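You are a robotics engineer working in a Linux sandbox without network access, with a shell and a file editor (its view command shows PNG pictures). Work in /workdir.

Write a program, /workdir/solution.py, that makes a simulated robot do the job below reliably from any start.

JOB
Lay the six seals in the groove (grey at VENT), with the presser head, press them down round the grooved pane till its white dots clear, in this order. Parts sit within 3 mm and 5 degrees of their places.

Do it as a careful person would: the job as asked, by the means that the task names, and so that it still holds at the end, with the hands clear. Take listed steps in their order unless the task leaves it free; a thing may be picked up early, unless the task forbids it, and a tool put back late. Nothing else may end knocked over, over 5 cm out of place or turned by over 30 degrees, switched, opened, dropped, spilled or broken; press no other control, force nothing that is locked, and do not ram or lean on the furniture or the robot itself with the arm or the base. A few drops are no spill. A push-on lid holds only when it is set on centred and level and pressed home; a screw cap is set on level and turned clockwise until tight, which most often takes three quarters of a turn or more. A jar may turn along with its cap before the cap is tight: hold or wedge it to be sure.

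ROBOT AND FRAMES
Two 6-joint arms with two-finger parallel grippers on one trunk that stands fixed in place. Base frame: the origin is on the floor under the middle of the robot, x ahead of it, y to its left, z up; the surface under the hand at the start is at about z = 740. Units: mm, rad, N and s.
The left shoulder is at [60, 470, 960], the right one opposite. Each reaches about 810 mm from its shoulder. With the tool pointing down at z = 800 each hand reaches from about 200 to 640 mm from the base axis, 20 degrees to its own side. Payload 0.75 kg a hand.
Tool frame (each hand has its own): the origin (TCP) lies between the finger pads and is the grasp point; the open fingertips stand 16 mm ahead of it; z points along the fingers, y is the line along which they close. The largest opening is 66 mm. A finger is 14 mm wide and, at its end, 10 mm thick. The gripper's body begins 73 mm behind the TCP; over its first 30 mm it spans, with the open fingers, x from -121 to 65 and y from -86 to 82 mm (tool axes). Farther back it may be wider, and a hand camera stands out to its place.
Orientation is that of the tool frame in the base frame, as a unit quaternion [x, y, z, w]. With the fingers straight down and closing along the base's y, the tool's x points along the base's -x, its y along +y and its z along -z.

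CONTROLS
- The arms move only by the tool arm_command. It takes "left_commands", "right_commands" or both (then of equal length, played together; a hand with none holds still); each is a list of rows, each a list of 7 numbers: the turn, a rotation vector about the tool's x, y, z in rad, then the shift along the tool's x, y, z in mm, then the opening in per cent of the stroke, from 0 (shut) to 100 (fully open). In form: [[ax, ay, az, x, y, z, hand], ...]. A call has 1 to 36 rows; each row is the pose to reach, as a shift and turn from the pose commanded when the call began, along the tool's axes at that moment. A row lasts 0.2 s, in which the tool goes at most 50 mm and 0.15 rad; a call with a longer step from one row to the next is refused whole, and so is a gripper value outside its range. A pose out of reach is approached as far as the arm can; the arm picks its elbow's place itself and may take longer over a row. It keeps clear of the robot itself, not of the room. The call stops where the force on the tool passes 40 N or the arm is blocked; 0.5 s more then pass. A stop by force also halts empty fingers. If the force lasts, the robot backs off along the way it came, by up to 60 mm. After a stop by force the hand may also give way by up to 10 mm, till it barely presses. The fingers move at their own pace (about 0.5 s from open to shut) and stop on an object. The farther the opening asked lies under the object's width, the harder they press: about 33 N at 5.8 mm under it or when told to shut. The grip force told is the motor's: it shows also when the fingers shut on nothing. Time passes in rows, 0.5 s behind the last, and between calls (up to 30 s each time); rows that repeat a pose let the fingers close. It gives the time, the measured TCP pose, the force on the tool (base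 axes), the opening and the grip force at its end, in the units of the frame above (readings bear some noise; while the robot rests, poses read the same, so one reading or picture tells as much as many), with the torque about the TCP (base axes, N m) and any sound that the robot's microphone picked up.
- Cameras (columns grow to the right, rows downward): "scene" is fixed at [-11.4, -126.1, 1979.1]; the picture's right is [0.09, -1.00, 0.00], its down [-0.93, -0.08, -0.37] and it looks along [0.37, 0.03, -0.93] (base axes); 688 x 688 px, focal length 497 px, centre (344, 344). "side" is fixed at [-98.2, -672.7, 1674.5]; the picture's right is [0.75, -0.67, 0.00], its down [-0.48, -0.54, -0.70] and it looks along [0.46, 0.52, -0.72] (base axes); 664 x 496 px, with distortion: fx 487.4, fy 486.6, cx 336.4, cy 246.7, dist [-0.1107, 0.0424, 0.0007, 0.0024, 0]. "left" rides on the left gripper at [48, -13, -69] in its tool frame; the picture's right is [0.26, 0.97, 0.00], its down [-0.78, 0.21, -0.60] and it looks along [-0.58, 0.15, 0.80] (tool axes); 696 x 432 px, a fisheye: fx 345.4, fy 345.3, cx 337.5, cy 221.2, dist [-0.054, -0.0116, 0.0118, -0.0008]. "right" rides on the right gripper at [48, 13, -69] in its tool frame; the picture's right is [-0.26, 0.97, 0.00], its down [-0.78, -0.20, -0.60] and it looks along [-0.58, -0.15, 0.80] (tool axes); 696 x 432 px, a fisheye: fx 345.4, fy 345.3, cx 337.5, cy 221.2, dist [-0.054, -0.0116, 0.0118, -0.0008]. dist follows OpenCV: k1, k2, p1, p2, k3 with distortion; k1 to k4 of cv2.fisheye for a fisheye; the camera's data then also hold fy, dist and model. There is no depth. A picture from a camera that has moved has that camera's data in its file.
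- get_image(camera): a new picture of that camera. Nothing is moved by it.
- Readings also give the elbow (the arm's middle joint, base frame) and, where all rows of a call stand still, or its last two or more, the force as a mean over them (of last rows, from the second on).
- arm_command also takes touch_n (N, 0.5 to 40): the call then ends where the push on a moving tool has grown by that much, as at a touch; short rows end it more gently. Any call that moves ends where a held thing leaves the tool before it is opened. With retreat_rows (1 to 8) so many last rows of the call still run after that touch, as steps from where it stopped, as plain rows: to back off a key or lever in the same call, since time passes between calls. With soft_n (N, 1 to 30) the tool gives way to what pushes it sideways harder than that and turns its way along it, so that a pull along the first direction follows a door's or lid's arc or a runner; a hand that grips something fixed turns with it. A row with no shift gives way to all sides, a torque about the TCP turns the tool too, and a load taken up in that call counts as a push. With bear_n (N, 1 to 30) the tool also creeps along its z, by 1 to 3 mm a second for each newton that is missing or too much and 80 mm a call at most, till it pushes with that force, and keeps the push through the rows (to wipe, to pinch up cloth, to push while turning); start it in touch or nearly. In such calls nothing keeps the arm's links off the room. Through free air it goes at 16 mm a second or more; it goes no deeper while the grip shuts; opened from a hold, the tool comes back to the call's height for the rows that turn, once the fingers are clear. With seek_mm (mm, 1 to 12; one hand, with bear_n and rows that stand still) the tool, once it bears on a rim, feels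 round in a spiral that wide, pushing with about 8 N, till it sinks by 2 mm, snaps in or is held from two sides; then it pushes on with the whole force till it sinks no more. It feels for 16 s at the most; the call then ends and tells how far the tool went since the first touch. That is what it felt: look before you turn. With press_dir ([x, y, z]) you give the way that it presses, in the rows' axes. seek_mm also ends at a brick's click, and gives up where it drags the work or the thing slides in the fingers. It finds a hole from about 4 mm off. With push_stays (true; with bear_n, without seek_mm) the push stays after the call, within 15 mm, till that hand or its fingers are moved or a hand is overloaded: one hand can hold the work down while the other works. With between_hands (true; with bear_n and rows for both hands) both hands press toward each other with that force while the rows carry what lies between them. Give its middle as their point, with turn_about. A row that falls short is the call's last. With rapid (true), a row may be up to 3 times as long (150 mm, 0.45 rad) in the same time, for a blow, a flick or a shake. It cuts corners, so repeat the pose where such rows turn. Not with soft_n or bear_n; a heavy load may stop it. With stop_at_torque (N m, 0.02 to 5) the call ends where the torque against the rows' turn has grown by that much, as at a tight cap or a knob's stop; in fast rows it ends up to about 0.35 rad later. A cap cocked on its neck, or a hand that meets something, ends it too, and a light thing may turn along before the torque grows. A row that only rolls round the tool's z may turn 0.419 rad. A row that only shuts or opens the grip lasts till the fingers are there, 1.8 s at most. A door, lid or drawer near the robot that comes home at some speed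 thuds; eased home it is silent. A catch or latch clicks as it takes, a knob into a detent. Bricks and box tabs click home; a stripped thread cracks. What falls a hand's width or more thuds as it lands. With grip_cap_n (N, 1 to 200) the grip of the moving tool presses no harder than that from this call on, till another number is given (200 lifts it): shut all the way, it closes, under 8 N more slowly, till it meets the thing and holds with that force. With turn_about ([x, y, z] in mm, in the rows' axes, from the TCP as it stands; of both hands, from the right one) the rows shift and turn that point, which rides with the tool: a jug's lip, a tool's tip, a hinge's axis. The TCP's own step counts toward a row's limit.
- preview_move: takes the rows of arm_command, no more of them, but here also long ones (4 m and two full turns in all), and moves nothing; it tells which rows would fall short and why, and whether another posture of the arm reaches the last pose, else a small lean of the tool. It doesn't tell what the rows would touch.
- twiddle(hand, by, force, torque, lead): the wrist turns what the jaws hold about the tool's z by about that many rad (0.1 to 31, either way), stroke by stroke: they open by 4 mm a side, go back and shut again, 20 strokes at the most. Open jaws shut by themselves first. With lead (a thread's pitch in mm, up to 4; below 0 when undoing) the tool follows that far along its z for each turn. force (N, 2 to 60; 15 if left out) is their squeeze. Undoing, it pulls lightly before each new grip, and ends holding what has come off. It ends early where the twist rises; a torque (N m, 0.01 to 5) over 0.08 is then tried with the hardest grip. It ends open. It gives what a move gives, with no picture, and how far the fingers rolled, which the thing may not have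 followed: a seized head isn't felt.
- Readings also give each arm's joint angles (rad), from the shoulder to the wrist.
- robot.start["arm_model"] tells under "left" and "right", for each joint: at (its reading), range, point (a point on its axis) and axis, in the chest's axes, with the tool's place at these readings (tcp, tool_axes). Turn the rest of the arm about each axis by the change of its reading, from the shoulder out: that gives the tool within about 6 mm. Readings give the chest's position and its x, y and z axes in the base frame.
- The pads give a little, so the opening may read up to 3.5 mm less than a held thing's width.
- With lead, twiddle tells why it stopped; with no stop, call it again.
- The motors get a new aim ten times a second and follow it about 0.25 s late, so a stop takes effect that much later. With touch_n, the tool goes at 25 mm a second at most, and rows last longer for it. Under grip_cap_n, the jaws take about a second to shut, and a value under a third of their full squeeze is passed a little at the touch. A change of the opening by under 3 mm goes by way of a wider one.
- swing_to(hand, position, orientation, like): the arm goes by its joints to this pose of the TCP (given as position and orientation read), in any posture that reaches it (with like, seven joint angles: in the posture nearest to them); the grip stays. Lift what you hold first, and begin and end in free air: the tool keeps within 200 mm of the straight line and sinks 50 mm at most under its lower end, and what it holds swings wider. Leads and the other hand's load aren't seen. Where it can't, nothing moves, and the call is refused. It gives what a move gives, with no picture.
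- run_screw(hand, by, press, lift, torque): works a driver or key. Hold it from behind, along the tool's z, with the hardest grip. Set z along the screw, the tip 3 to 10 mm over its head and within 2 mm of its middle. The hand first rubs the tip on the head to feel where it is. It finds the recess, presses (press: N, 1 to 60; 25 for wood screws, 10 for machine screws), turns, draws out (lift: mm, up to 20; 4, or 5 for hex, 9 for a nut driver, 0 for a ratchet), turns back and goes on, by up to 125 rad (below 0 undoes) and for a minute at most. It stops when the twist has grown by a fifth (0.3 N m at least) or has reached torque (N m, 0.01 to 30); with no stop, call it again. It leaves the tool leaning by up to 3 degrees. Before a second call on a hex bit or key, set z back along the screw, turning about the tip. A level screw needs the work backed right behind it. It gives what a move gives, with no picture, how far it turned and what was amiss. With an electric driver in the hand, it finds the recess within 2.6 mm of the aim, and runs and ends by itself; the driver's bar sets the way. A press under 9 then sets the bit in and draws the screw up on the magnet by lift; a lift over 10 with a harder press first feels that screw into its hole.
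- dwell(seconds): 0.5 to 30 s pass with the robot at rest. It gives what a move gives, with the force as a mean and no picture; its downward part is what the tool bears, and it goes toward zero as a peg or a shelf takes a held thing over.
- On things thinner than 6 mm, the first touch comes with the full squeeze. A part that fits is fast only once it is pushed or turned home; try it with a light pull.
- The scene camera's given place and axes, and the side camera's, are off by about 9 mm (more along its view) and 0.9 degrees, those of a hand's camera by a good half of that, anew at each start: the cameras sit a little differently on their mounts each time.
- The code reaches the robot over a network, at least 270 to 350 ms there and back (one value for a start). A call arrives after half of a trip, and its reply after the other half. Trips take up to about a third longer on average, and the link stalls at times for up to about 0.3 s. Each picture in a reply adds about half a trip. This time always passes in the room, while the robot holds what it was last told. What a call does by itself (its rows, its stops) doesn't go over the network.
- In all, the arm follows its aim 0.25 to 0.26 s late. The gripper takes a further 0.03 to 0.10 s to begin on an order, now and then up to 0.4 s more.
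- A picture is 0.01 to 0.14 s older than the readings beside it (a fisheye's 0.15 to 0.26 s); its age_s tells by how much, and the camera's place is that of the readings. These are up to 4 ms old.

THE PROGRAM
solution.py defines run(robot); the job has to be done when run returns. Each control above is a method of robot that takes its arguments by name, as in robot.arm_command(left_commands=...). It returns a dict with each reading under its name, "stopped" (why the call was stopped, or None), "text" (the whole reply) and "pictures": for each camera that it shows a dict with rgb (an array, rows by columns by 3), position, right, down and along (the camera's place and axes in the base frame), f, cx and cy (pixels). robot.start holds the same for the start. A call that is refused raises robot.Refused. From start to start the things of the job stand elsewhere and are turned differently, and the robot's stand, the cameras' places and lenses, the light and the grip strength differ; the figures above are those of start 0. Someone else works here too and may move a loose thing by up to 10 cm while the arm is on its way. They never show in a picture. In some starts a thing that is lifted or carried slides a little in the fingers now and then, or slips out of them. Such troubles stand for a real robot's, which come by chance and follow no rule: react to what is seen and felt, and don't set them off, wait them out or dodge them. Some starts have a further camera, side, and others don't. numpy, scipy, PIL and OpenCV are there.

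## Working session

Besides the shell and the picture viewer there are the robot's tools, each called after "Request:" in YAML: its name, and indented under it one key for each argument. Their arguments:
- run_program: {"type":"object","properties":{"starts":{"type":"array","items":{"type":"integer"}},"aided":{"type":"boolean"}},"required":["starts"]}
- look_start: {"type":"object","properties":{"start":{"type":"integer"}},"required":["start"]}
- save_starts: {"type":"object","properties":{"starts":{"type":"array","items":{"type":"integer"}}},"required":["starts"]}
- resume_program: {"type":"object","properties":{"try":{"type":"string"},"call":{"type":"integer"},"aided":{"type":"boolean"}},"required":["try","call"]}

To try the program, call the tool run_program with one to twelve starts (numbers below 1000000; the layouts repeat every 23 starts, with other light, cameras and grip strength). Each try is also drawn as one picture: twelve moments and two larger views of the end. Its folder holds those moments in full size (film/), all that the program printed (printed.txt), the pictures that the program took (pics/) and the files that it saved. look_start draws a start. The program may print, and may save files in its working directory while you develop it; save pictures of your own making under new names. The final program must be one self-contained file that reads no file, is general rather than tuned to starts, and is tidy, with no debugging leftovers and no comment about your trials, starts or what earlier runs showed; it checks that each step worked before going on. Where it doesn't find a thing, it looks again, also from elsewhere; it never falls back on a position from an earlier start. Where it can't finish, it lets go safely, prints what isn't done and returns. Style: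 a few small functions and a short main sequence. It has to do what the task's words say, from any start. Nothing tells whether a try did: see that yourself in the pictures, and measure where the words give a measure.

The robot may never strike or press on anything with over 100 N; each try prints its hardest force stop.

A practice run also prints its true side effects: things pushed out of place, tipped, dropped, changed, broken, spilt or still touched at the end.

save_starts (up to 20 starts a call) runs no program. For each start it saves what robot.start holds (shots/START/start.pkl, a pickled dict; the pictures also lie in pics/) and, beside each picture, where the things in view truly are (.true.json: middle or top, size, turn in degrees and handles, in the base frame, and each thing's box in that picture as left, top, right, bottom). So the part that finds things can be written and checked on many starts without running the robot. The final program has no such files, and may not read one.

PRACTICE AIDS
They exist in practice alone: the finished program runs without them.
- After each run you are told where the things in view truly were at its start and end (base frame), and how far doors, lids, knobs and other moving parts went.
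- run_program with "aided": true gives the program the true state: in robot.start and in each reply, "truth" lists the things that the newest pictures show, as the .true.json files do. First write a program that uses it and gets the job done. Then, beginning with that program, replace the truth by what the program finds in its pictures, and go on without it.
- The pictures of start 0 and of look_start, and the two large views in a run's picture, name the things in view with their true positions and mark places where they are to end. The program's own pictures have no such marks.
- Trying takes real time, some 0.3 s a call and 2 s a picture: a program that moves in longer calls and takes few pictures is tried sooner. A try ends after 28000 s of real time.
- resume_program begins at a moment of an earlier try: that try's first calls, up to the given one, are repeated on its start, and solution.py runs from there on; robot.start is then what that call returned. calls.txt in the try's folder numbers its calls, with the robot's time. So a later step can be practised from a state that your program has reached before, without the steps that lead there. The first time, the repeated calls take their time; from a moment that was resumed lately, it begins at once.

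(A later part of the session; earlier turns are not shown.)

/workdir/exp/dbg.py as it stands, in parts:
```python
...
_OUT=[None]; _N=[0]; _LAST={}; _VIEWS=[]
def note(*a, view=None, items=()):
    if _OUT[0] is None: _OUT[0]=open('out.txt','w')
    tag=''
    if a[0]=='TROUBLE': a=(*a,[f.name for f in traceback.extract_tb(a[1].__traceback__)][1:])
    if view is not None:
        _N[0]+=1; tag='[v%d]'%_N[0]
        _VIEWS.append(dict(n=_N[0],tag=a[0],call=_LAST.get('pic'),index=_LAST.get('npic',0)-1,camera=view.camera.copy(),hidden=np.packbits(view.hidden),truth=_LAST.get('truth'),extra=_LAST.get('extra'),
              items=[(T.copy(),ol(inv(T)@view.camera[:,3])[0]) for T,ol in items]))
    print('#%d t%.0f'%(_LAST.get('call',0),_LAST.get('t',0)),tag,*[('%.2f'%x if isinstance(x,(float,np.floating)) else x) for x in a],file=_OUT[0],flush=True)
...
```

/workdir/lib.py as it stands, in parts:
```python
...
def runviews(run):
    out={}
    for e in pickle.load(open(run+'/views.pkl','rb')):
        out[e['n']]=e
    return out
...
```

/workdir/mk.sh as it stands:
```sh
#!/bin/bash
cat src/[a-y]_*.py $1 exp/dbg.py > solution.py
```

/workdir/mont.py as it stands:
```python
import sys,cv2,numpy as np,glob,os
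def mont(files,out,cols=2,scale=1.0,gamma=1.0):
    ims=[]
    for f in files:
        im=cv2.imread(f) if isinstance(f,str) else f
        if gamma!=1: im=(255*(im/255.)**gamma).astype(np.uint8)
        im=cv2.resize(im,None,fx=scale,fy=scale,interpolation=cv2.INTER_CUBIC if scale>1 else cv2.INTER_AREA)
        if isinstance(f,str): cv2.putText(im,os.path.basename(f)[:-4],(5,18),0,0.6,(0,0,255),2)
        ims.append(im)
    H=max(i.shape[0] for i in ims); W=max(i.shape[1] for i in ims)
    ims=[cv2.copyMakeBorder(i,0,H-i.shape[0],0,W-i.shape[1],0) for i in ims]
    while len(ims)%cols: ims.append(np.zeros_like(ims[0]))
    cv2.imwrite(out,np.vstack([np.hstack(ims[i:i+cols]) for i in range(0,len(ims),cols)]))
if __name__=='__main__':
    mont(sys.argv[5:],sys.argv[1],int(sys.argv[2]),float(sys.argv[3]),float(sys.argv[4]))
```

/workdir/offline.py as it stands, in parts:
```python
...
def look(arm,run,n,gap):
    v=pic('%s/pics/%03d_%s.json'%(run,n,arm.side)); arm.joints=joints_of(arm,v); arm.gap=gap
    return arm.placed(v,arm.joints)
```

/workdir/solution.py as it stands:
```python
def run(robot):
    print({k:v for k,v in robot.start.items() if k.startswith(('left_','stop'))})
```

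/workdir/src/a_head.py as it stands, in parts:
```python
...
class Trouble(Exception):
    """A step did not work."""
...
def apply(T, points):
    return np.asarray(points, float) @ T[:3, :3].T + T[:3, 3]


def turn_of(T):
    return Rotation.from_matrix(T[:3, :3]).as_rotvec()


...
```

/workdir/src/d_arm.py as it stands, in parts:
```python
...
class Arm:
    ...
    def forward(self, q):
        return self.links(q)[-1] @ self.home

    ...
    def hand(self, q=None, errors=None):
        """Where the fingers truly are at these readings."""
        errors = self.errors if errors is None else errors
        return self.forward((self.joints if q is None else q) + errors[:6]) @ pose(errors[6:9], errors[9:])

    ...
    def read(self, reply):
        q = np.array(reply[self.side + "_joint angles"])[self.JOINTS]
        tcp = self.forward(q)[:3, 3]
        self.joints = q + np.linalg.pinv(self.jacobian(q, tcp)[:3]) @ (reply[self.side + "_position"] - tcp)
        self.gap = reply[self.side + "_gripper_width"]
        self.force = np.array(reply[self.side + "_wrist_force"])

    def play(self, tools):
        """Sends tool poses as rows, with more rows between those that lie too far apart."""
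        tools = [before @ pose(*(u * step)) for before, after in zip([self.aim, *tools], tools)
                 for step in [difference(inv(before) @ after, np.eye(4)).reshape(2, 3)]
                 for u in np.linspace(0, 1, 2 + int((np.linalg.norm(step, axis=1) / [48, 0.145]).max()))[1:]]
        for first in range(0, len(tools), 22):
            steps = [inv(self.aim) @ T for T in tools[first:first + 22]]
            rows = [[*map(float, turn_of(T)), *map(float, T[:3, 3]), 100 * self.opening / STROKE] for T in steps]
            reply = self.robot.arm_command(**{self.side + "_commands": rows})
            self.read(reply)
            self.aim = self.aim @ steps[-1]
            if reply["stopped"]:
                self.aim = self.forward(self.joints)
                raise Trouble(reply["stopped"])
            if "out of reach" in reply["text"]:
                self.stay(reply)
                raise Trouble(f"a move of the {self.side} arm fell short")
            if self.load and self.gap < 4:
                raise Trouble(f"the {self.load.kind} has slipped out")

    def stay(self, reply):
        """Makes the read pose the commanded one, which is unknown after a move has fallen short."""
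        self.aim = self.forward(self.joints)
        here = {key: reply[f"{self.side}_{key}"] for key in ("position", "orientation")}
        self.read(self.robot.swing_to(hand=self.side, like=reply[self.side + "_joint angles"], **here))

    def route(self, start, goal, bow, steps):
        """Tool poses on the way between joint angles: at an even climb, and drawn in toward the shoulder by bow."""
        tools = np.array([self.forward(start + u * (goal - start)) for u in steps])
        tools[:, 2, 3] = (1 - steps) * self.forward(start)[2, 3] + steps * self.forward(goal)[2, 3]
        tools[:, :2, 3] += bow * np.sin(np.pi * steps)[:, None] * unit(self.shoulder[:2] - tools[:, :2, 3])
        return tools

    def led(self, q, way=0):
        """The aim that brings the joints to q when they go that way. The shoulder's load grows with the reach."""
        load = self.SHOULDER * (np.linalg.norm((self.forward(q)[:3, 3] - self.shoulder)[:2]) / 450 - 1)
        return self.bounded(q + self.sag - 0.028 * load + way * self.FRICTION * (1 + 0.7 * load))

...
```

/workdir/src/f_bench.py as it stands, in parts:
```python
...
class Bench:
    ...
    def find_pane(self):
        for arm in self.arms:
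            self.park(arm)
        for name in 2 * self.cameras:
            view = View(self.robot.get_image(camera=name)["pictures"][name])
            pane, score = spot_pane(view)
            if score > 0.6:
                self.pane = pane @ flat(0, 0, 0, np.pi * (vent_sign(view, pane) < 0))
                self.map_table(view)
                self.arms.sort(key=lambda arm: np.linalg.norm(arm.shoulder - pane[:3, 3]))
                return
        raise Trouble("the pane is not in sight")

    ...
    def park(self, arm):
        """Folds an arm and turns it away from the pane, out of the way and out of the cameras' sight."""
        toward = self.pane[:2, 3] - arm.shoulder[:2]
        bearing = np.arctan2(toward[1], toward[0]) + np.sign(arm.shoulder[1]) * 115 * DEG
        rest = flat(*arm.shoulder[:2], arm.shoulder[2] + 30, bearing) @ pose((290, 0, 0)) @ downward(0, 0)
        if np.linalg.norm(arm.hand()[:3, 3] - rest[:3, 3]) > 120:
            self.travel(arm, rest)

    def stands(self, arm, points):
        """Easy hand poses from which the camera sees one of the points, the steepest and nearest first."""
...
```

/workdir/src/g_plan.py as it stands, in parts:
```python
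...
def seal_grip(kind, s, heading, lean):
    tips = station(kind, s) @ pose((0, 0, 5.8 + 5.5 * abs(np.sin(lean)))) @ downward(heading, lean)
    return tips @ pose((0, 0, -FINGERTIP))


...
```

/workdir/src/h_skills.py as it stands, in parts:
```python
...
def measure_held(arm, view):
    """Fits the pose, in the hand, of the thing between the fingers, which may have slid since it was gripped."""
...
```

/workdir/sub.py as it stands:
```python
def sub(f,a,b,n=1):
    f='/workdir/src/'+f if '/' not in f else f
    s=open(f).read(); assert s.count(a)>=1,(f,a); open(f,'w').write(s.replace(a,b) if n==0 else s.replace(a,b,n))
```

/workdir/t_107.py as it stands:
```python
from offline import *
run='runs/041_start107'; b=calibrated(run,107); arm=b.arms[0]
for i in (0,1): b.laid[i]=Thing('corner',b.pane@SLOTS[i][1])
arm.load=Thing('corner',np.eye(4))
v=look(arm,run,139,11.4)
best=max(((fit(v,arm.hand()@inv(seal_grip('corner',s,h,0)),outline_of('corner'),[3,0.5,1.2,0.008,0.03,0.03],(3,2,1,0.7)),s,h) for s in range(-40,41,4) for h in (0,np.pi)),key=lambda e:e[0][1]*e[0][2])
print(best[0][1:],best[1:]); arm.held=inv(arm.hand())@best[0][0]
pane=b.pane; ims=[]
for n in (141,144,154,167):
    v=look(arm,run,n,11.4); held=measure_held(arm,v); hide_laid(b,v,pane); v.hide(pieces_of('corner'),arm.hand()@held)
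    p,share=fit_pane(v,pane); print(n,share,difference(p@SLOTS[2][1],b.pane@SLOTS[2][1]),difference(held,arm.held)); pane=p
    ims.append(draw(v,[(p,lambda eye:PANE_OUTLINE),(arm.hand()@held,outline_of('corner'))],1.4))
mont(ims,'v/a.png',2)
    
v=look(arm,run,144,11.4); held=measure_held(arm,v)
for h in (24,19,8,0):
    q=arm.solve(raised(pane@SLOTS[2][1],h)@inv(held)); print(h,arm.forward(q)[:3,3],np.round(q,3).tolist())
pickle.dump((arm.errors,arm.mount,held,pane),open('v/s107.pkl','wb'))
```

```bash
cd /workdir; for r in 044_start107 040_start84 040_start80; do echo $r; awk '/=== SLOT 2/,/SEATED 2/' runs/$r/out.txt | grep -E "drive|OFF|PLAN" | tail -16 | cut -c1-200 | sed 's/  */ /g; s/bow 0.00//'; done
```

```text
044_start107
#103 t226 drive l [262. -3. 758.]  err [-1.2 3.5 -4.8] [0.8 0.4 0.1] way [ -3 48 5 0 -49 -2] dq [-1 7 5 1 3 0] lag [ 0 -4 6 18 -11 -10] F [-5 11 3] w 35.70
#104 t227 drive l [263. -8. 764.]  err [ 0.5 -1.4 0.7] [-0.5 -0.2 0. ] way [ 1 -7 -5 -1 -3 0] dq [ 0 -2 2 1 -9 0] lag [ 4 -44 -4 17 0 -6] F [ 0 1 -6] w 35.70
#105 t228 drive l [263. -8. 765.]  err [-0.5 -0.2 0.9] [ 0.1 -0. -0. ] way [0 0 0 0 0 0] dq [ 2 -1 -2 -2 4 2] lag [ 0 -21 4 19 -4 -8] F [-1 2 -2] w 35.70
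#107 t232 drive l [261. -9. 832.]  err [-1.6 -0.4 0.8] [ 0.3 0.1 -0.2] way [ 0 -112 -31 0 143 -1] dq [ 3 1 -5 -1 9 1] lag [ -2 -47 3 18 -6 -11] F [ 1 1 -6] w 11.10
#109 t238 drive l [317. 413. 833.] bow 0 err [ 0.2 -2.8 1.3] [-0.9 -0.6 0.1] way [ -966 -709 1185 16 -470 -3351] dq [ 0 -9 5 22 -9 -16] lag [ -2 -12 6 -1 0 5] F [ 9 -3 -3] w 1
#111 t240 drive l [317. 415. 813.]  err [-2.6 -0.9 0.4] [-0.1 0. 0.3] way [-30 103 -38 35 4 -61] dq [ 3 -7 8 5 -1 4] lag [ -5 20 -11 -2 5 -2] F [-8 0 1] w 10.90
#113 t243 drive l [302. 435. 813.]  err [ 2.4 -0.8 -0. ] [-0.2 -0.4 0. ] way [-68 -49 73 -8 -22 -67] dq [ 0 3 -4 4 -5 -3] lag [ -3 -13 8 -8 2 3] F [ 8 -1 -5] w 10.90
#114 t244 drive l [298. 436. 807.]  err [-0.9 0.1 -0.9] [ 0. 0.4 -0. ] way [ -1 15 7 0 -15 -2] dq [ 0 4 -1 0 4 -1] lag [-3 12 6 -3 -5 2] F [-2 -1 4] w 10.90
#115 t245 drive l [300. 436. 808.]  err [ 0.7 -0.1 -0.2] [ 0. -0.1 0.2] way [ 0 -5 1 0 -5 1] dq [ 0 1 -1 0 -2 4] lag [ -1 -14 7 -3 0 5] F [ 9 -1 -5] w 10.90
#116 t246 drive l [300. 436. 808.]  err [ 0.3 0. -0.2] [-0. -0.1 0. ] way [ 0 -2 2 0 1 -4] dq [ 0 1 0 0 -2 0] lag [ 0 -14 6 -3 7 0] F [ 9 -1 -6] w 10.90
#117 t247 drive l [299. 436. 797.]  err [ 0.2 0.2 -0.5] [-0.1 -0.2 0. ] way [ 2 40 5 0 -40 0] dq [-2 1 2 4 -6 -5] lag [ 4 13 4 -7 5 9] F [2 0 5] w 10.90
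#118 t249 drive l [299. 436. 789.]  err [ 0.1 -0. 0.5] [-0.2 -0.1 0.2] way [ 2 33 2 0 -32 0] dq [-2 -3 2 5 -1 -3] lag [ 5 16 4 -10 4 9] F [2 0 9] w 10.90
#118 t249 OFF 1.10 [[0.0, -0.1, -0.5], [0.1, 0.1, -0.5], [0.2, 0.2, -0.4]] [2. 0. 9.]
#119 t250 drive l [299. 436. 788.]  err [-0. -0. -0.1] [0. 0. 0.] way [0 0 0 0 0 0] dq [0 0 0 0 0 0] lag [ 0 -1 0 -5 6 6] F [ 0 1 -2] w 10.90
#121 t254 drive l [299. 436. 839.]  err [-0.4 -0.1 -0.1] [0.3 0.2 0.3] way [ 0 -173 -38 -17 210 22] dq [ 4 1 -1 -6 3 13] lag [ -3 -15 -5 -2 6 -4] F [ 0 1 -8] w 23.90
#123 t264 drive l [318. 354. 852.] bow 0 err [ 0.7 1.9 -0.4] [ 0.7 -0.2 0.2] way [ 466 327 -430 -283 517 5465] dq [-1 4 -1 -9 3 10] lag [ 4 9 -5 2 6 -1] F [-5 3 2] w 65.70
040_start84
#99 t216 PLAN corner left 1.19 [-24. 4. 22.] lean 0.00 36.00 [274. 421. 766.]
#100 t218 drive l [266. -7. 792.] bow 0 err [-1. 1.8 -1.6] [ 0.5 0.1 -0.2] way [-28 176 -98 7 -95 -13] dq [ 2 2 3 -3 4 0] lag [-2 4 -8 11 -8 -2] F [-6 12 2] w 66.00
#102 t219 drive l [267. -8. 788.]  err [ 0.7 -0.3 -0.9] [ 0. -0.1 0.3] way [ -1 4 6 5 -20 -1] dq [ 0 3 -2 -2 -1 7] lag [-1 2 7 11 -4 -5] F [ 1 -4 4] w 35.70
#103 t222 drive l [266. -7. 761.]  err [ 0.2 0.9 -1.3] [ 0.2 -0. -0.3] way [ 0 44 7 3 -51 -7] dq [ 0 2 1 -3 0 -4] lag [ 1 2 5 12 -6 -1] F [-1 2 3] w 35.70
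#104 t223 drive l [267. -7. 761.]  err [ 0.2 0.5 -0.2] [0.1 0. 0. ] way [0 0 0 0 0 0] dq [-1 1 0 0 2 0] lag [ 2 -20 1 9 -4 0] F [-1 0 -1] w 35.70
#106 t227 drive l [268. -7. 830.]  err [ 0.8 -0. 1.3] [ 0. -0. 0.3] way [ 0 -113 -29 0 142 0] dq [-1 -1 -3 -1 4 4] lag [ 2 -42 -2 9 -2 -4] F [ 1 -1 -6] w 11.50
#108 t233 drive l [315. 413. 829.] bow 0 err [ 1.5 -2.3 0.4] [-0.7 -0.2 0.1] way [ -935 -719 1210 -7 -496 -3308] dq [ -1 1 -4 17 -3 -12] lag [ 0 -18 11 -11 -4 7] F [ 8 -2 -4] w 1
#110 t234 drive l [315. 413. 810.]  err [ 0.8 -1.1 0.4] [-0.2 -0.1 -0.3] way [ -3 74 3 0 -54 -7] dq [ 2 0 -2 4 -1 -7] lag [-2 11 10 -9 -5 11] F [ 3 -1 5] w 11.50
#112 t237 drive l [295. 433. 810.]  err [ 0.7 -0.3 -0.3] [-0.1 -0. -0.1] way [-65 -60 87 -7 -31 -60] dq [-1 2 -2 4 -1 -6] lag [ 0 -18 11 -13 -4 14] F [ 8 -2 -4] w 11.50
#113 t238 drive l [294. 433. 805.]  err [-0.3 -0.3 -0.2] [-0.1 0. 0.4] way [ -1 17 4 0 -19 1] dq [ 1 0 1 2 -1 6] lag [ -1 10 9 -10 -4 12] F [ 1 -1 5] w 11.50
#114 t240 drive l [295. 434. 794.]  err [ 0.5 -0.1 0.1] [-0.1 -0.1 -0.1] way [ -1 43 5 -1 -45 -8] dq [ 0 0 -1 2 -1 -3] lag [ -1 10 10 -11 -4 11] F [ 2 -2 6] w 11.50
#115 t241 drive l [295. 434. 786.]  err [ 0.3 -0.1 0.8] [-0. -0.2 0.3] way [ 0 35 5 0 -39 2] dq [ 0 -4 1 0 0 5] lag [ 2 14 9 -10 -4 11] F [2 2 9] w 11.50
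#115 t241 OFF 1.10 [[-0.1, -0.2, -0.3], [-0.1, 0.3, -0.2], [0.3, 0.6, -0.0]] [2. 2. 9.]
#116 t242 drive l [295. 434. 786.]  err [-0. 0.1 -0.1] [-0.2 0. -0. ] way [0 0 0 0 0 0] dq [-3 0 0 7 0 -9] lag [ 5 -3 4 -16 0 22] F [-1 -1 -1] w 11.50
#118 t246 drive l [295. 434. 835.]  err [-0.2 0.7 -0.4] [0.2 0.2 0.3] way [ 0 -184 -37 -4 221 5] dq [ 0 3 -1 -5 2 9] lag [ 2 -19 0 -7 1 7] F [ 0 1 -9] w 24.40
#120 t256 drive l [319. 354. 853.] bow 0 err [1.5 2. 0.3] [ 0.6 -0.4 0.1] way [ 429 354 -479 -239 593 5337] dq [ -1 1 -1 -11 2 10] lag [ 5 8 0 -1 1 6] F [-7 5 1] w 65.80
040_start80
#91 t198 drive l [499. 587. 791.] bow 0 err [-0.8 -1.4 -1.1] [-0.1 0.4 -0.2] way [ 43 177 -60 -9 -127 20] dq [ 3 3 -1 0 5 -1] lag [ 0 4 -6 -9 -12 8] F [-12 -2 3] w 65.70
#93 t200 drive l [502. 588. 787.]  err [ 2.3 -0.4 0.1] [ 0.1 -0.3 0.1] way [ -2 6 6 -3 -21 4] dq [ 2 3 -6 0 -2 3] lag [-5 3 11 -9 -7 4] F [3 1 4] w 35.40
#94 t201 drive l [500. 588. 787.]  err [ 0.6 -0.3 0. ] [-0. 0. -0.1] way [-2 -3 6 0 2 -3] dq [ 1 2 -3 1 2 -2] lag [ -5 -38 11 -7 -3 1] F [10 1 -6] w 35.40
#95 t203 drive l [500. 588. 760.]  err [-0.1 -0.5 -1. ] [-0.1 -0. -0.1] way [ -1 54 7 -2 -61 3] dq [ 1 2 1 1 -3 -3] lag [ -2 3 8 -10 -6 9] F [ 1 -1 4] w 35.40
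#96 t204 drive l [500. 588. 760.]  err [-0.2 -0.1 0. ] [-0. 0. -0.] way [0 0 0 0 0 0] dq [0 0 0 0 0 0] lag [ -2 -17 3 -7 -5 4] F [-2 0 -2] w 35.40
#98 t208 drive l [498. 586. 829.]  err [-1.3 -1.1 -0.5] [-0.2 0. -0.3] way [ 0 -137 -26 1 163 -2] dq [ 0 -3 7 5 -3 -8] lag [ -2 -35 -10 -9 2 9] F [-2 -1 -8] w 11.40
#100 t213 drive l [327. 439. 831.] bow 0 err [1.8 0.1 1.8] [ 0.1 -0.5 0.3] way [ 374 -491 790 10 -306 -1253] dq [ 0 -5 -2 -3 -1 8] lag [ 0 -14 7 -3 -6 -3] F [11 0 -4] w 11.40
#102 t215 drive l [327. 438. 812.]  err [0.8 0.1 0.4] [-0.1 -0.1 -0.1] way [ -1 68 8 12 -60 36] dq [-1 -1 -1 1 -1 -4] lag [-1 13 7 -6 -6 11] F [1 0 4] w 11.40
#104 t217 drive l [307. 458. 811.]  err [ 0.7 0.6 -0.3] [0.1 0.1 0.1] way [-70 -52 80 -2 -28 -72] dq [-1 4 -3 -4 2 4] lag [ -3 -18 9 -6 -7 -2] F [ 9 -1 -5] w 11.40
#105 t218 drive l [307. 458. 807.]  err [0.2 0.4 0.6] [-0. -0.1 0. ] way [ 3 15 5 0 -20 1] dq [-2 -2 0 0 1 -1] lag [ 3 15 7 -6 -8 9] F [3 1 6] w 11.40
#106 t220 drive l [306. 458. 796.]  err [-0. 0.3 0.6] [-0.1 -0.2 0.1] way [ 2 44 6 0 -46 1] dq [-2 -3 2 2 -1 -1] lag [ 4 17 6 -8 -6 9] F [3 1 5] w 11.40
#107 t221 drive l [307. 458. 787.]  err [0.2 0.1 0.9] [-0.1 -0.3 -0.1] way [ 1 38 2 0 -38 -1] dq [-2 -5 3 3 -3 -6] lag [ 4 20 4 -10 -3 7] F [2 1 6] w 11.40
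#107 t221 OFF 1.10 [[-0.1, 0.0, 0.0], [-0.1, 0.0, -0.1], [-0.1, 0.0, -0.2]] [2. 1. 6.]
#108 t222 drive l [307. 458. 787.]  err [-0. -0. -0.] [-0. -0. -0.] way [0 0 0 0 0 0] dq [-1 0 0 2 0 -2] lag [ 1 0 1 -9 -3 7] F [-2 0 -2] w 11.40
#110 t226 drive l [305. 459. 836.]  err [-1.2 0.8 -0.6] [0.3 0.2 0.1] way [ 0 -178 -37 -4 216 5] dq [ 1 0 3 -8 0 9] lag [ -1 -14 -7 -2 0 -1] F [-2 0 -8] w 24.50
#112 t235 drive l [349. 391. 852.] bow 0 err [-0.1 1.5 -0.9] [ 0.4 -0. 0. ] way [ 394 368 -500 -291 593 4938] dq [ 0 2 2 -6 -1 5] lag [ 3 11 -7 -3 1 4] F [-10 6 0] w 65.50
```

```bash
cd /workdir; cat >> t_107.py <<'E'
for n in (139,141,144,154,167):
    v=look(arm,run,n,11.4); held=measure_held(arm,v); print(n,(inv(pane@SLOTS[2][1])@arm.hand()@held)[:3,3],turn_of(inv(pane@SLOTS[2][1])@arm.hand()@held),inv(held)[:3,3])
for n in (130,132):
    v=look(arm,run,n,66); print(n,arm.hand()[:3,3])
print(seal_grip('corner',-24,0,0)[:3,3])
E
python3 t_107.py | tail -8
```

```text
139 [290.19 316.44  39.77] [-0.01  0.02  2.38] [-27.03   6.1   17.78]
141 [-1.5  31.56 44.23] [ 0.02  0.01 -0.01] [-26.91   5.97  18.03]
144 [-0.41 28.21 23.05] [-0.   -0.01 -0.01] [-26.86   5.83  19.52]
154 [ 2.29 27.92 20.5 ] [-0.01 -0.01  0.06] [-27.57   6.13  18.55]
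167 [ 0.81 28.44 25.63] [-0.01 -0.01 -0.03] [-28.43   6.46  17.78]
130 [216.66  14.45 847.58]
132 [261.89  -9.88 795.24]
[-23.53   4.07  21.8 ]
```

```bash
cd /workdir; cat > t_depth.py <<'E'
from lib import *
import re
rows=[]
TIPS=np.array([[x,y,16] for x in (-4.7,4.7) for y in (-7,7)])
for run in sorted(sum([glob.glob('runs/%s_*'%r) for r in sys.argv[1:]],[])):
    if not os.path.exists(run+'/views.pkl'): continue
    E=runviews(run); last=None; L=open(run+'/out.txt').read().split('\n')
    for i,l in enumerate(L):
        m=re.search(r'\[v(\d+)\] held',l)
        if m: last=E[int(m.group(1))]
        if 'OFF 1.10' in l:
            kind,hand,_,gap=last['extra']; T=last['items'][0][0]
            tip=apply(inv(T)@hand,TIPS)[:,2].min()
            off=np.array(eval(re.search(r'\[\[.*\]\]',l).group(0)))
            rub='OFF 2.20' in L[i+1]; off2=np.array(eval(re.search(r'\[\[.*\]\]',L[i+1]).group(0))) if rub else None
            F=np.array(re.findall(r'\[([^\[\]]*)\]$',L[i+1] if rub else l)[0].split(),float)
            rows.append((tip,off[:,2].mean(),rub,off2[:,2].mean() if rub else np.nan,F[2],'STOP' in L[i+1],run[5:]))
rows.sort()
t=np.array([r[0] for r in rows]); print(len(t),np.percentile(t,[0,2,5,10,25,50,75,90,98,100]))
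for r in rows[:22]: print('%.1f  %.1f %d %.1f F%.0f %s %s'%r)
for lo,hi in ((0,3),(3,4),(4,5),(5,6),(6,7),(7,9),(9,20)):
    s=[r for r in rows if lo<=r[0]<hi]; print(lo,hi,len(s),'rub %.2f'%np.mean([r[2] for r in s]),'fail %.2f'%np.mean([r[3]>1.5 for r in s]))
E
python3 t_depth.py 034 035 036 040 044
```

```text
258 [-2.46  1.    3.17  4.16  4.83  5.71  6.61  7.5   9.01 13.64]
-2.5  5.3 1 5.2 F10 False 035_start73
-1.7  4.7 1 4.8 F12 False 035_start73
-1.0  3.7 1 3.6 F12 False 035_start73
0.4  3.0 1 3.1 F9 False 034_start54
0.5  2.8 1 2.8 F16 False 034_start54
0.8  2.3 1 2.0 F14 False 034_start54
2.2  5.1 1 2.0 F14 False 040_start64
2.4  4.1 1 1.5 F11 False 040_start64
2.5  0.9 1 0.6 F19 False 034_start52
2.7  1.6 1 1.7 F17 False 040_start64
2.7  2.9 1 0.6 F13 False 040_start64
2.8  1.2 1 0.6 F10 False 034_start58
3.0  2.7 1 0.4 F12 False 040_start79
3.2  1.0 1 -0.0 F12 False 034_start56
3.3  0.9 1 0.7 F17 False 034_start52
3.4  0.4 0 nan F8 False 034_start52
3.4  2.5 1 0.5 F17 False 040_start76
3.5  1.0 1 -0.3 F8 False 035_start70
3.6  1.9 1 -0.3 F14 False 034_start53
3.6  0.1 0 nan F6 False 034_start55
3.7  0.0 0 nan F3 False 034_start51
3.7  2.1 1 -0.4 F9 False 034_start54
0 3 9 rub 1.00 fail 0.67
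3 4 13 rub 0.69 fail 0.00
4 5 48 rub 0.50 fail 0.02
5 6 77 rub 0.49 fail 0.03
6 7 60 rub 0.38 fail 0.02
7 9 42 rub 0.40 fail 0.05
9 20 6 rub 0.67 fail 0.00
```

```bash
cd /workdir; for r in 035_start73 034_start54 040_start64; do echo $r; python3 - $r <<'E'
from lib import *
import re
run='runs/'+sys.argv[1]
TIPS=np.array([[x,y,16] for x in (-4.7,4.7) for y in (-7,7)])
E=runviews(run); out=[]
for l in open(run+'/out.txt'):
    m=re.search(r'\[v(\d+)\] held',l)
    if m:
        e=E[int(m.group(1))]; kind,hand,_,gap=e['extra']; T=e['items'][0][0]
        if kind!='presser': out.append('tip%.1f'%apply(inv(T)@hand,TIPS)[:,2].min())
    elif 'gripped' in l: out.append('\n  grip '+l.split('gripped')[1].strip())
    elif 'OFF' in l: out.append('OFF%.1f'%np.array(eval(re.search(r'\[\[.*\]\]',l).group(0)))[:,2].mean())
    elif 'SEATED' in l: out.append('S'+l.split()[5])
    elif 'PLAN' in l: out.append('P '+' '.join(l.split('PLAN')[1].split()[:9]))
    elif '=== PRESS' in l: break
print(' '.join(out))
E
done
```

```text
035_start73
P corner left 0.00 [-0. 0. 22.] lean 0.00 36.00 
  grip 11.90 [-0.09 -1.52  0.57] tip6.7 tip6.6 tip6.9 OFF0.2 S0.28 P corner left 0.00 [-0. 0. 22.] lean 0.00 36.00 
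  grip 11.60 [ 0.57  1.16 -0.11] tip6.2 tip6.6 tip6.3 OFF0.9 OFF-1.9 S0.46 P corner left 0.00 [-0. 0. 22.] lean 0.00 36.00 
  grip 11.70 [ 0.88 -1.27  0.53] tip7.3 tip7.2 tip7.2 OFF-0.1 S0.35 P corner left 1.36 [23. 4. 23.] lean -12.00 36.00 
  grip 11.50 [ 0.16  0.3  -0.85] tip4.8 tip6.0 tip4.8 OFF0.1 S0.15 P straight left 2.19 [15. -0. 23.] lean 24.00 36.00 
  grip 11.10 [-2.47  3.55 -7.37] tip-0.3 tip-1.0 tip-1.0 OFF3.7 OFF3.6 tip-2.5 OFF5.3 OFF5.2 tip-1.7 OFF4.7 OFF4.8 S2.84 S2.66 S2.69 P straight left 0.03 [-4. 0. 22.] lean 0.00 36.00 
  grip 10.80 [ 0.71  0.41 -0.64] tip6.3 tip6.3 tip6.3 OFF2.2 OFF-0.4 S0.62 P vent left 0.03 [-4. 0. 22.] lean 0.00 36.00 
  grip 11.00 [ 0.73 -2.17 -0.21] tip7.7 tip7.8 tip7.9 OFF0.4 S0.48 S0.48 S0.61 S0.37 S0.11 S0.63 S0.36
034_start54
P corner left 0.00 [-0. 0. 22.] lean 0.00 36.00 
  grip 11.60 [ 0.48 -0.92 -0.97] tip4.7 tip4.8 tip4.7 OFF-0.2 S0.18 P corner left 0.00 [-0. 0. 22.] lean 0.00 36.00 
  grip 11.60 [-2.08 -1.59 -2.51] tip3.8 tip3.8 tip3.7 OFF2.1 OFF-0.4 S0.34 P corner left 0.00 [-0. 0. 22.] lean 0.00 36.00 
  grip 11.60 [ 2.13 -0.07 -0.79] tip5.1 tip5.2 tip5.4 OFF-1.1 S0.12 P corner right 3.58 [-5. -0. 22.] lean 35.00 36.00 
  grip 11.30 [-0.11 -0.78 -0.  ] tip6.1 tip6.2 P corner left 0.00 [-0. 0. 22.] lean 0.00 36.00 
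  grip 11.50 [-0.52  1.94 -4.64] tip0.4 tip0.4 tip0.8 OFF2.3 OFF2.0 tip0.4 OFF3.0 OFF3.1 tip0.5 OFF2.8 OFF2.8 S2.55 S3.18 S2.52 P corner left 0.00 [-0. 0. 22.] lean 0.00 36.00 
  grip 11.60 [ 1.86 -1.48 -0.75] tip7.2 tip6.6 tip7.5 OFF1.7 OFF-2.1 S0.29 P straight right 3.13 [-0. 0. 22.] lean 0.00 36.00 
  grip 11.10 [-1.15 -0.67 -1.2 ] tip4.3 tip4.3 P straight left 0.13 [-8. 0. 22.] lean 0.00 36.00 
  grip 10.70 [ 0.19  0.45 -1.2 ] tip4.3 tip4.3 tip4.3 OFF5.7 OFF-1.9 S0.75 P vent left 0.13 [-8. 0. 22.] lean 0.00 36.00 
  grip 10.50 [ 0.29 -0.5  -1.03] tip6.3 tip6.3 tip6.3 OFF-0.7 S0.53 S0.27 S0.36 S0.10 S0.30 S0.79 S0.54
040_start64
P corner left 0.61 [ 9. 0. 23.] lean 12.00 
  grip 11.20 [-1.84 -1.72 -0.57] tip6.5 tip6.4 tip6.4 OFF0.5 S0.31 P corner left 0.61 [ 9. 0. 23.] lean 12.00 
  grip 11.20 [-0.67  3.21 -2.96] tip2.8 tip2.7 tip2.7 OFF2.9 OFF0.6 S0.39 P corner left 0.61 [ 9. 0. 23.] lean 12.00 
  grip 11.60 [-1.09 -1.79 -0.61] tip5.3 P corner left 0.63 [-7. 0. 23.] lean 24.00 36.00 
  grip 11.30 [ 0.43 -0.86 -0.1 ] tip6.5 tip6.4 tip6.4 OFF0.8 OFF-2.1 S0.41 P corner left 1.73 [ 9. 0. 23.] lean 12.00 
  grip 10.80 [ 1.01 -0.92  4.1 ] tip10.1 tip10.3 tip9.7 OFF2.4 OFF-3.9 S0.51 P straight left 1.43 [19. -0. 23.] lean 24.00 36.00 
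  grip 10.80 [-0.66  2.23 -3.96] tip2.6 tip3.9 tip2.4 OFF4.1 OFF1.5 tip2.2 OFF5.1 OFF2.0 tip2.7 OFF1.6 OFF1.7 S0.62 P vent left 0.61 [15. -0. 23.] lean 12.00 36.00 
  grip 10.70 [-0.14  1.46 -0.85] tip6.6 tip4.8 tip5.3 OFF-0.1 S0.44 S0.19 S0.62 S0.56 S0.48 S0.50 S0.46
```

```bash
cd /workdir; for r in 040_start64 040_start86 040_start83; do echo $r; grep -B6 -E "gripped.* (-[3-9]\.[0-9]* ?|[3-9]\.[0-9]* ?)\]" runs/$r/out.txt | cut -c1-200 | sed 's/  */ /g; s/bow 0.00//'; done
```

```text
040_start64
#142 t286 [v44] measure corner 1.00 89 [-0.38 0.28 -0.37 -0. -0. 0. ] [468.72 56.81 739.16] TRUE [463.0, 51.0, 748.0] yaw -7.0 tilt 0 z [740.0, 755.0]
#143 t289 drive l [463. 70. 786.]  err [ 1.2 0.4 -2.1] [-0.4 -0.3 0. ] way [ 2 1 52 5 -35 -4] dq [ -2 -5 16 1 -18 -5] lag [ 15 -59 50 12 -24 -3] F [-3 4 -3] w 35.60
#144 t291 drive l [466. 68. 768.]  err [ 4.3 -1.7 6.2] [-0.6 -0.7 -0. ] way [ 2 45 -8 -1 -29 -2] dq [ -2 -3 -17 -1 3 -2] lag [ 16 -35 59 9 -31 -4] F [-16 16 3] w 35.60
#145 t292 drive l [463. 71. 763.]  err [1.3 0.7 1.3] [ 0. -0.1 0.4] way [ 2 3 17 1 -3 2] dq [-2 0 -4 -1 3 5] lag [ 17 -37 70 14 -33 -3] F [ 3 -2 3] w 35.60
#146 t293 drive l [461. 70. 762.]  err [-0.4 -0.3 0.7] [0.1 0.1 0.2] way [ 2 0 4 1 -3 -5] dq [ 0 1 -4 1 5 5] lag [ 15 -62 69 12 -35 -12] F [ 8 -8 -1] w 35.60
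#147 t294 drive l [462. 69. 766.]  err [ 1. -1. 3.3] [-0.2 -0.1 -0.3] way [0 0 0 0 0 0] dq [ 0 1 -13 0 9 -3] lag [ 13 -62 73 10 -38 -2] F [-11 10 0] w 35.60
#148 t296 gripped 10.80 [ 1.01 -0.92 4.1 ]
--
#176 t346 drive l [ 353. -117. 756.]  err [-0.7 1. -3.7] [ 0.4 0.5 -0.2] way [ 1 43 4 3 -45 -6] dq [ -2 9 -8 9 8 -10] lag [ 18 -37 56 7 -35 5] F [-8 18 3] w 36.00
#177 t348 drive l [ 354. -117. 787.]  err [-0.1 1. 1.5] [-0.1 0. 0.2] way [ 2 -54 9 -8 36 9] dq [ 0 -9 13 -1 -5 3] lag [ 17 -79 40 6 -20 6] F [ 4 -9 -7] w 36.00
#178 t350 drive l [ 355. -119. 787.]  err [ 1.1 -0.6 1.2] [-0.3 -0.4 0.1] way [ 0 9 -13 1 5 -3] dq [ 0 -3 4 -6 -8 3] lag [ 15 -25 28 14 -15 -2] F [-7 18 2] w 36.00
#179 t351 drive l [ 355. -119. 786.]  err [ 0.5 -0.9 0.7] [ 0.2 -0.2 0.2] way [ 0 3 -4 6 8 -3] dq [ 2 8 -19 -8 14 8] lag [ 13 -35 49 21 -31 -9] F [-8 21 2] w 36.00
#180 t353 drive l [ 353. -117. 757.]  err [-0.9 1.4 -1.9] [ 0.4 0.3 -0.3] way [ -2 37 18 7 -58 -7] dq [-1 2 0 4 7 -7] lag [ 12 -34 57 14 -42 1] F [-4 8 4] w 36.00
#181 t354 drive l [ 354. -116. 755.]  err [ 0.6 0.7 -2. ] [-0. -0.2 0. ] way [0 0 0 0 0 0] dq [ -1 0 7 -2 -10 0] lag [ 15 -60 43 16 -25 2] F [ 7 -18 -3] w 36.00
#182 t356 gripped 10.80 [-0.66 2.23 -3.96]
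040_start86
#122 t270 drive r [581. -47. 797.] bow 0 err [-0. 3.4 3.3] [ 0. -0.4 -0.3] way [-140 300 -441 119 30 -295] dq [ 6 9 -26 -4 16 4] lag [ -6 -5 19 -4 -14 0] F [-16 -17 2] w 66.1
#123 t270 [v45] measure corner 0.92 58 [-0.51 -0.13 0.87 0. -0. 0.01] [567.74 -33.18 740.84] TRUE [564.0, -28.0, 748.0] yaw 156.0 tilt 0 z [740.0, 755.0]
#124 t271 drive r [581. -48. 797.]  err [0.5 2.8 7.7] [ 0.4 -0.8 0.1] way [ -6 -9 45 -4 -38 5] dq [ 4 -11 1 -8 -2 7] lag [ -7 -45 24 -3 -15 1] F [18 20 -5] w 35.70
#125 t273 drive r [579. -51. 785.]  err [-1.1 -0.1 -3.6] [-0.1 0.3 0.3] way [-4 11 -1 8 2 -7] dq [ 0 3 5 4 -5 -5] lag [-4 3 9 -5 -4 2] F [-8 -9 3] w 35.70
#126 t275 drive r [579. -52. 760.]  err [-1.1 -1. -3.4] [-0.3 0.5 0.2] way [ 0 47 -16 -20 -27 31] dq [-1 4 1 6 1 -9] lag [ -1 1 11 -14 -16 15] F [-13 -14 5] w 35.70
#127 t276 drive r [578. -52. 758.]  err [-0.8 0.1 -2. ] [0.1 0.1 0. ] way [0 0 0 0 0 0] dq [ 0 0 7 0 -7 4] lag [ -2 -24 10 -8 -4 4] F [13 14 -4] w 35.70
#128 t278 gripped 11.80 [-2.06 -0.97 -5.58]
040_start83
#364 t765 drive l [335. 2. 796.]  err [-0.1 -0.5 -0.3] [-0.1 -0.1 0.3] way [ 8 22 28 -8 -55 12] dq [ 1 0 1 0 -4 6] lag [ 6 5 7 2 -2 3] F [-4 8 2] w 46.70
#365 t767 drive l [335. 2. 772.]  err [ 0.4 -1.1 1.7] [-0.2 -0.1 0.2] way [ -1 44 7 0 -48 -5] dq [ 0 -2 -3 0 1 3] lag [ 3 6 10 5 -5 -5] F [ 2 -4 5] w 46.70
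#366 t768 drive l [335. 2. 772.]  err [ 0.2 -0.9 1.3] [-0.2 -0.1 0. ] way [ 0 2 3 0 -1 -3] dq [ 1 -2 -1 0 0 1] lag [ 3 7 10 5 -4 -4] F [ 3 -6 7] w 46.70
#367 t769 drive l [335. 2. 772.]  err [ 0.2 -0.7 1.2] [-0.1 -0.1 0. ] way [-1 2 1 0 0 -1] dq [ 0 -2 -1 0 0 1] lag [ 3 8 10 5 -1 -4] F [-4 6 6] w 47.20
#368 t770 drive l [335. 2. 772.]  err [ 0.2 -0.6 1.3] [-0.1 -0.1 0.1] way [ 0 2 1 0 0 -1] dq [ 0 -2 -2 0 1 1] lag [ 3 8 11 5 -2 -5] F [-1 2 8] w 47.10
#369 t771 drive l [335. 3. 772.]  err [0. 0.8 0.1] [0.2 0.1 0. ] way [0 0 0 0 0 0] dq [-1 0 0 0 3 0] lag [ 3 -16 4 5 -5 -1] F [-6 9 -1] w 47.10
#370 t773 gripped 31.20 [ 0.8 -0.29 3.37]
```

```bash
cd /workdir; for r in $(grep -l STOP runs/03[345]_*/out.txt runs/040_*/out.txt | head -14); do echo $r; grep -E "STOP|drive l \[ *[0-9]+\. +7[0-9][0-9]\. +9[0-9][0-9]\.\]|drive r \[ *[0-9]+\. +-7[0-9][0-9]\. +9[0-9][0-9]\.\]" $r | sed -E 's/.*(STOP) stopped in row [0-9]+ \((left|right) hand\): (.{12}).*/\1 \2 \3/; s/.*drive (.).* lag (\[[^]]*\]).*/\1\2/; s/  */ /g' | grep -v '^r' | head -9 | tr '\n' ' '; echo; done
```

```text
runs/033_start15/out.txt
l[ 0 -31 -3 -15 1 6] l[ 2 -35 -16 -16 4 7] STOP left the force on STOP left the force on STOP left the force on l[ 23 -22 -10 -12 9 23] l[ 20 -24 -12 -13 7 21] l[ 23 -24 -21 -15 8 25] l[ 23 -22 -7 -14 1 28] 
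runs/034_start51/out.txt
l[ 4 -34 -4 -18 1 13] l[ 1 -31 -5 -17 6 2] l[ 2 -34 -3 -11 1 10] l[ 7 -33 -5 -15 7 20] l[ 2 -38 -4 -15 3 13] STOP left the held thi l[ -6 -47 -2 -10 7 -2] l[ -7 -44 -2 -14 0 6] 
runs/034_start52/out.txt
l[ 8 -35 1 -20 -1 13] l[ 9 -29 -5 -20 8 12] STOP left the force on l[ 3 -27 -19 -22 17 19] l[ 4 -30 -1 -25 12 26] l[ -1 -26 -2 -17 5 20] l[ -1 -28 -3 -18 11 18] 
runs/034_start56/out.txt
l[ 0 -38 5 -18 -2 8] l[ 9 -36 -3 -21 7 11] l[ 7 -34 -2 -20 8 20] l[ 9 -43 5 -23 4 19] l[ 10 -36 -5 -26 4 22] STOP left the held thi l[ 1 -50 -3 -13 8 7] l[ 5 -45 -9 -17 6 15] 
runs/035_start72/out.txt
l[ 6 -34 -7 -17 1 12] l[ 2 -37 -4 -14 8 1] STOP left the force on l[-17 -51 -6 -23 22 3] l[-16 -51 -7 -14 19 5] l[-14 -47 -10 -22 22 7] l[-16 -49 -7 -20 14 6] l[-14 -51 -5 -21 17 5] l[-17 -50 -8 -12 18 -8] 
runs/040_start64/out.txt
l[ 3 -39 -1 -16 0 8] l[ -3 -36 -1 -13 2 -2] STOP left the held thi l[ 6 -18 -12 -15 7 3] l[ 1 -19 -14 -14 5 -1] STOP left the held thi l[ 8 -51 -8 -17 12 13] l[ 7 -49 -8 -15 7 18] 
runs/040_start76/out.txt
l[ 5 -36 0 -17 -5 12] l[ 5 -30 -5 -16 9 7] l[ 9 -29 -6 -21 1 21] STOP left the held thi l[ 11 -29 -8 -15 1 19] l[ 10 -28 4 -17 -6 20] l[ 11 -31 3 -16 -8 20] 
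runs/040_start79/out.txt
l[ 7 -42 -1 -17 -1 17] l[ 4 -33 -6 -18 6 5] STOP left the held thi l[ 7 -49 -6 -22 13 17] l[ 9 -50 -5 -22 4 12] STOP left the held thi l[ 8 -55 -7 -15 11 11] l[ 9 -56 -9 -15 15 23] l[ 7 -50 -15 -19 19 16] 
```

```bash
cd /workdir; python3 - <<'E'
from sub import sub
sub('d_arm.py','''            if reply["stopped"]:
                self.aim = self.forward(self.joints)
                raise Trouble(reply["stopped"])
            if "out of reach" in reply["text"]:
                self.stay(reply)
                raise Trouble(f"a move of the {self.side} arm fell short")
''','''            if reply["stopped"] or "out of reach" in reply["text"]:
                self.stay()
                raise Trouble(reply["stopped"] or f"a move of the {self.side} arm fell short")
''')
s=open('src/d_arm.py').read()
a=s.index('    def stay(self'); b=s.index('    def route(')
s=s[:a]+'''    def stay(self):
        """Commands a known pose where the arm stands. Rows count from the commanded pose, which is never read."""
        self.aim = self.forward(self.led(self.joints))
        position, orientation = self.aim[:3, 3].tolist(), Rotation.from_matrix(self.aim[:3, :3]).as_quat().tolist()
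        with suppress(self.robot.Refused):
            self.read(self.robot.swing_to(hand=self.side, position=position, orientation=orientation, like=self.posture))

'''+s[b:]
open('src/d_arm.py','w').write(s)
sub('d_arm.py','''        q = np.array(reply[self.side + "_joint angles"])[self.JOINTS]
''','''        self.posture = reply[self.side + "_joint angles"]
        q = np.array(self.posture)[self.JOINTS]
''')
sub('d_arm.py','''        self.force = np.array(reply[self.side + "_wrist_force"])
''','''        note("force", reply=reply, arm=self)
''')
sub('f_bench.py','''        for arm in self.arms:
            self.park(arm)
        for name in 2 * self.cameras:''','''        for arm in self.arms:
            arm.stay()
            self.park(arm)
        for name in 2 * self.cameras:''')
s=open('exp/dbg.py').read()
s=s.replace("def note(*a, view=None, items=()):\n","def note(*a, view=None, items=(), reply=None, arm=None):\n    if reply is not None:\n        arm.force=np.array(reply[arm.side+'_wrist_force']); return\n")
open('exp/dbg.py','w').write(s)
E
grep -n "\.force" src/*.py | grep -v "note("; ./mk.sh exp/none.py
```

```text
(no output)
```

Request:
run_program:
  starts: [77,82]
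  aided: true

```text
start 77: the program ran to its end; ended at 915 s after 451 calls; force stops 0; side effects: none; picture: runs/047_start77/film.png
truly, at the start (base frame, mm): corner seal middle [539.0, -15.0, 748.0], turned -178.0 degrees; corner seal middle [614.0, 610.0, 748.0], turned 122.0 degrees; corner seal middle [366.0, 469.0, 748.0], turned 27.0 degrees; corner seal middle [374.0, 51.0, 748.0], turned 144.0 degrees; straight seal middle [425.0, -99.0, 748.0], turned 5.0 degrees; vent seal middle [374.0, 625.0, 748.0], turned -147.0 degrees; presser head middle [602.0, -143.0, 769.0], turned 165.0 degrees; grooved pane middle [449.0, 260.0, 766.0], turned -90.0 degrees
truly, at the end (base frame, mm): corner seal middle [391.0, 146.0, 774.0], turned 135.0 degrees; corner seal middle [391.0, 374.0, 774.0], turned 44.0 degrees; corner seal middle [507.0, 147.0, 774.0], turned -135.0 degrees; corner seal middle [507.0, 373.0, 774.0], turned -46.0 degrees; straight seal middle [539.0, 260.0, 774.0], turned 90.0 degrees; vent seal middle [358.0, 260.0, 774.0], turned 90.0 degrees; presser head middle [604.0, -141.0, 769.0], turned 166.0 degrees; grooved pane middle [449.0, 260.0, 766.0], turned -90.0 degrees
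Trouble in seal_pane: the corner is not where it was

start 82: the program ran to its end; ended at 795 s after 392 calls; force stops 0; side effects: none; picture: runs/047_start82/film.png
truly, at the start (base frame, mm): corner seal middle [418.0, 16.0, 748.0], turned 129.0 degrees; corner seal middle [452.0, 600.0, 748.0], turned 143.0 degrees; corner seal middle [395.0, 515.0, 748.0], turned -14.0 degrees; corner seal middle [252.0, 106.0, 748.0], turned -76.0 degrees; straight seal middle [309.0, -144.0, 748.0], turned -160.0 degrees; vent seal middle [265.0, 660.0, 748.0], turned -63.0 degrees; presser head middle [584.0, -47.0, 769.0], turned -169.0 degrees; grooved pane middle [378.0, 260.0, 766.0], turned -90.0 degrees; seal leaflet middle [727.0, 260.0, 873.0], turned -90.0 degrees
truly, at the end (base frame, mm): corner seal middle [436.0, 374.0, 774.0], turned -45.0 degrees; corner seal middle [437.0, 147.0, 774.0], turned -135.0 degrees; corner seal middle [320.0, 374.0, 774.0], turned 45.0 degrees; corner seal middle [320.0, 147.0, 774.0], turned 135.0 degrees; straight seal middle [468.0, 259.0, 774.0], turned -90.0 degrees; vent seal middle [287.0, 261.0, 774.0], turned 90.0 degrees; presser head middle [584.0, -47.0, 769.0], turned -169.0 degrees; grooved pane middle [378.0, 260.0, 766.0], turned -90.0 degrees
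```

```bash
cd /workdir && ls && wc -l src/* final_v1.py solution.py && cat final.py && cat mk.sh
```

```text
__pycache__
cal1.py
cal2.py
cal3.py
cal4.py
camlib.py
ends.py
exp
final.py
final_v1.py
fing1.py
fing2.py
fing3.py
kin.py
lastlooks.py
lib.py
mk.sh
mont.py
offline.py
p1.py
p2.py
p3.py
p4.py
p5.py
pics
rep.sh
runs
seal1.py
shots
solution.py
src
src_bak1
src_bak2
src_bak3
src_bak4
src_bak5
src_bak6
start0
sub.py
t_107.py
t_64.py
t_body.py
t_body2.py
t_box.py
t_c52.py
t_cal.py
t_col.py
t_depth.py
t_dots.py
t_fing.py
t_fing2.py
t_gz.py
t_hand.py
t_lag.py
t_ph.py
t_plan.py
t_pm.py
t_search.py
t_seat.py
t_sink.py
t_vent.py
track.py
v
    91 src/a_head.py
   103 src/b_view.py
   151 src/c_shapes.py
   222 src/d_arm.py
   160 src/e_search.py
   205 src/f_bench.py
   118 src/g_plan.py
   318 src/h_skills.py
    63 src/i_turn.py
   200 src/j_check.py
  1619 final_v1.py
  1683 solution.py
  4933 total
import glob,re,ast
parts=[open(f).read().strip('\n') for f in sorted(glob.glob('src/[a-y]_*.py'))]
s='\n\n\n'.join(parts)+'\n'
s=re.sub(r'^ *note\(.*\)\n','',s,flags=re.M)
s=re.sub(r'\n{4,}','\n\n\n',s)
assert 'note(' not in s and 'true(' not in s
ast.parse(s)
open('solution.py','w').write(s)
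L=s.split('\n'); print(len(L),'lines; longest',max(map(len,L)),'; over 120:',sum(len(l)>120 for l in L))
names=re.findall(r'[A-Za-z_][A-Za-z_0-9]*',s)
import collections; c=collections.Counter(names)
tree=ast.parse(s)
for n in ast.walk(tree):
    if isinstance(n,(ast.FunctionDef,ast.ClassDef)) and c[n.name]<2: print('unused',n.name)
    if isinstance(n,ast.FunctionDef):
        st={x.id for x in ast.walk(n) if isinstance(x,ast.Name) and isinstance(x.ctx,ast.Store)}|{a.arg for a in n.args.args}
        ld={x.id for x in ast.walk(n) if isinstance(x,ast.Name) and isinstance(x.ctx,ast.Load)}
        if st-ld-{'_','self'}: print('unused local',n.name,st-ld-{'_'})
for n in tree.body:
    if isinstance(n,ast.Assign):
        for x in ast.walk(n.targets[0]):
            if isinstance(x,ast.Name) and c[x.id]<2: print('unused const',x.id)
#!/bin/bash
cat src/[a-y]_*.py $1 exp/dbg.py > solution.py
```

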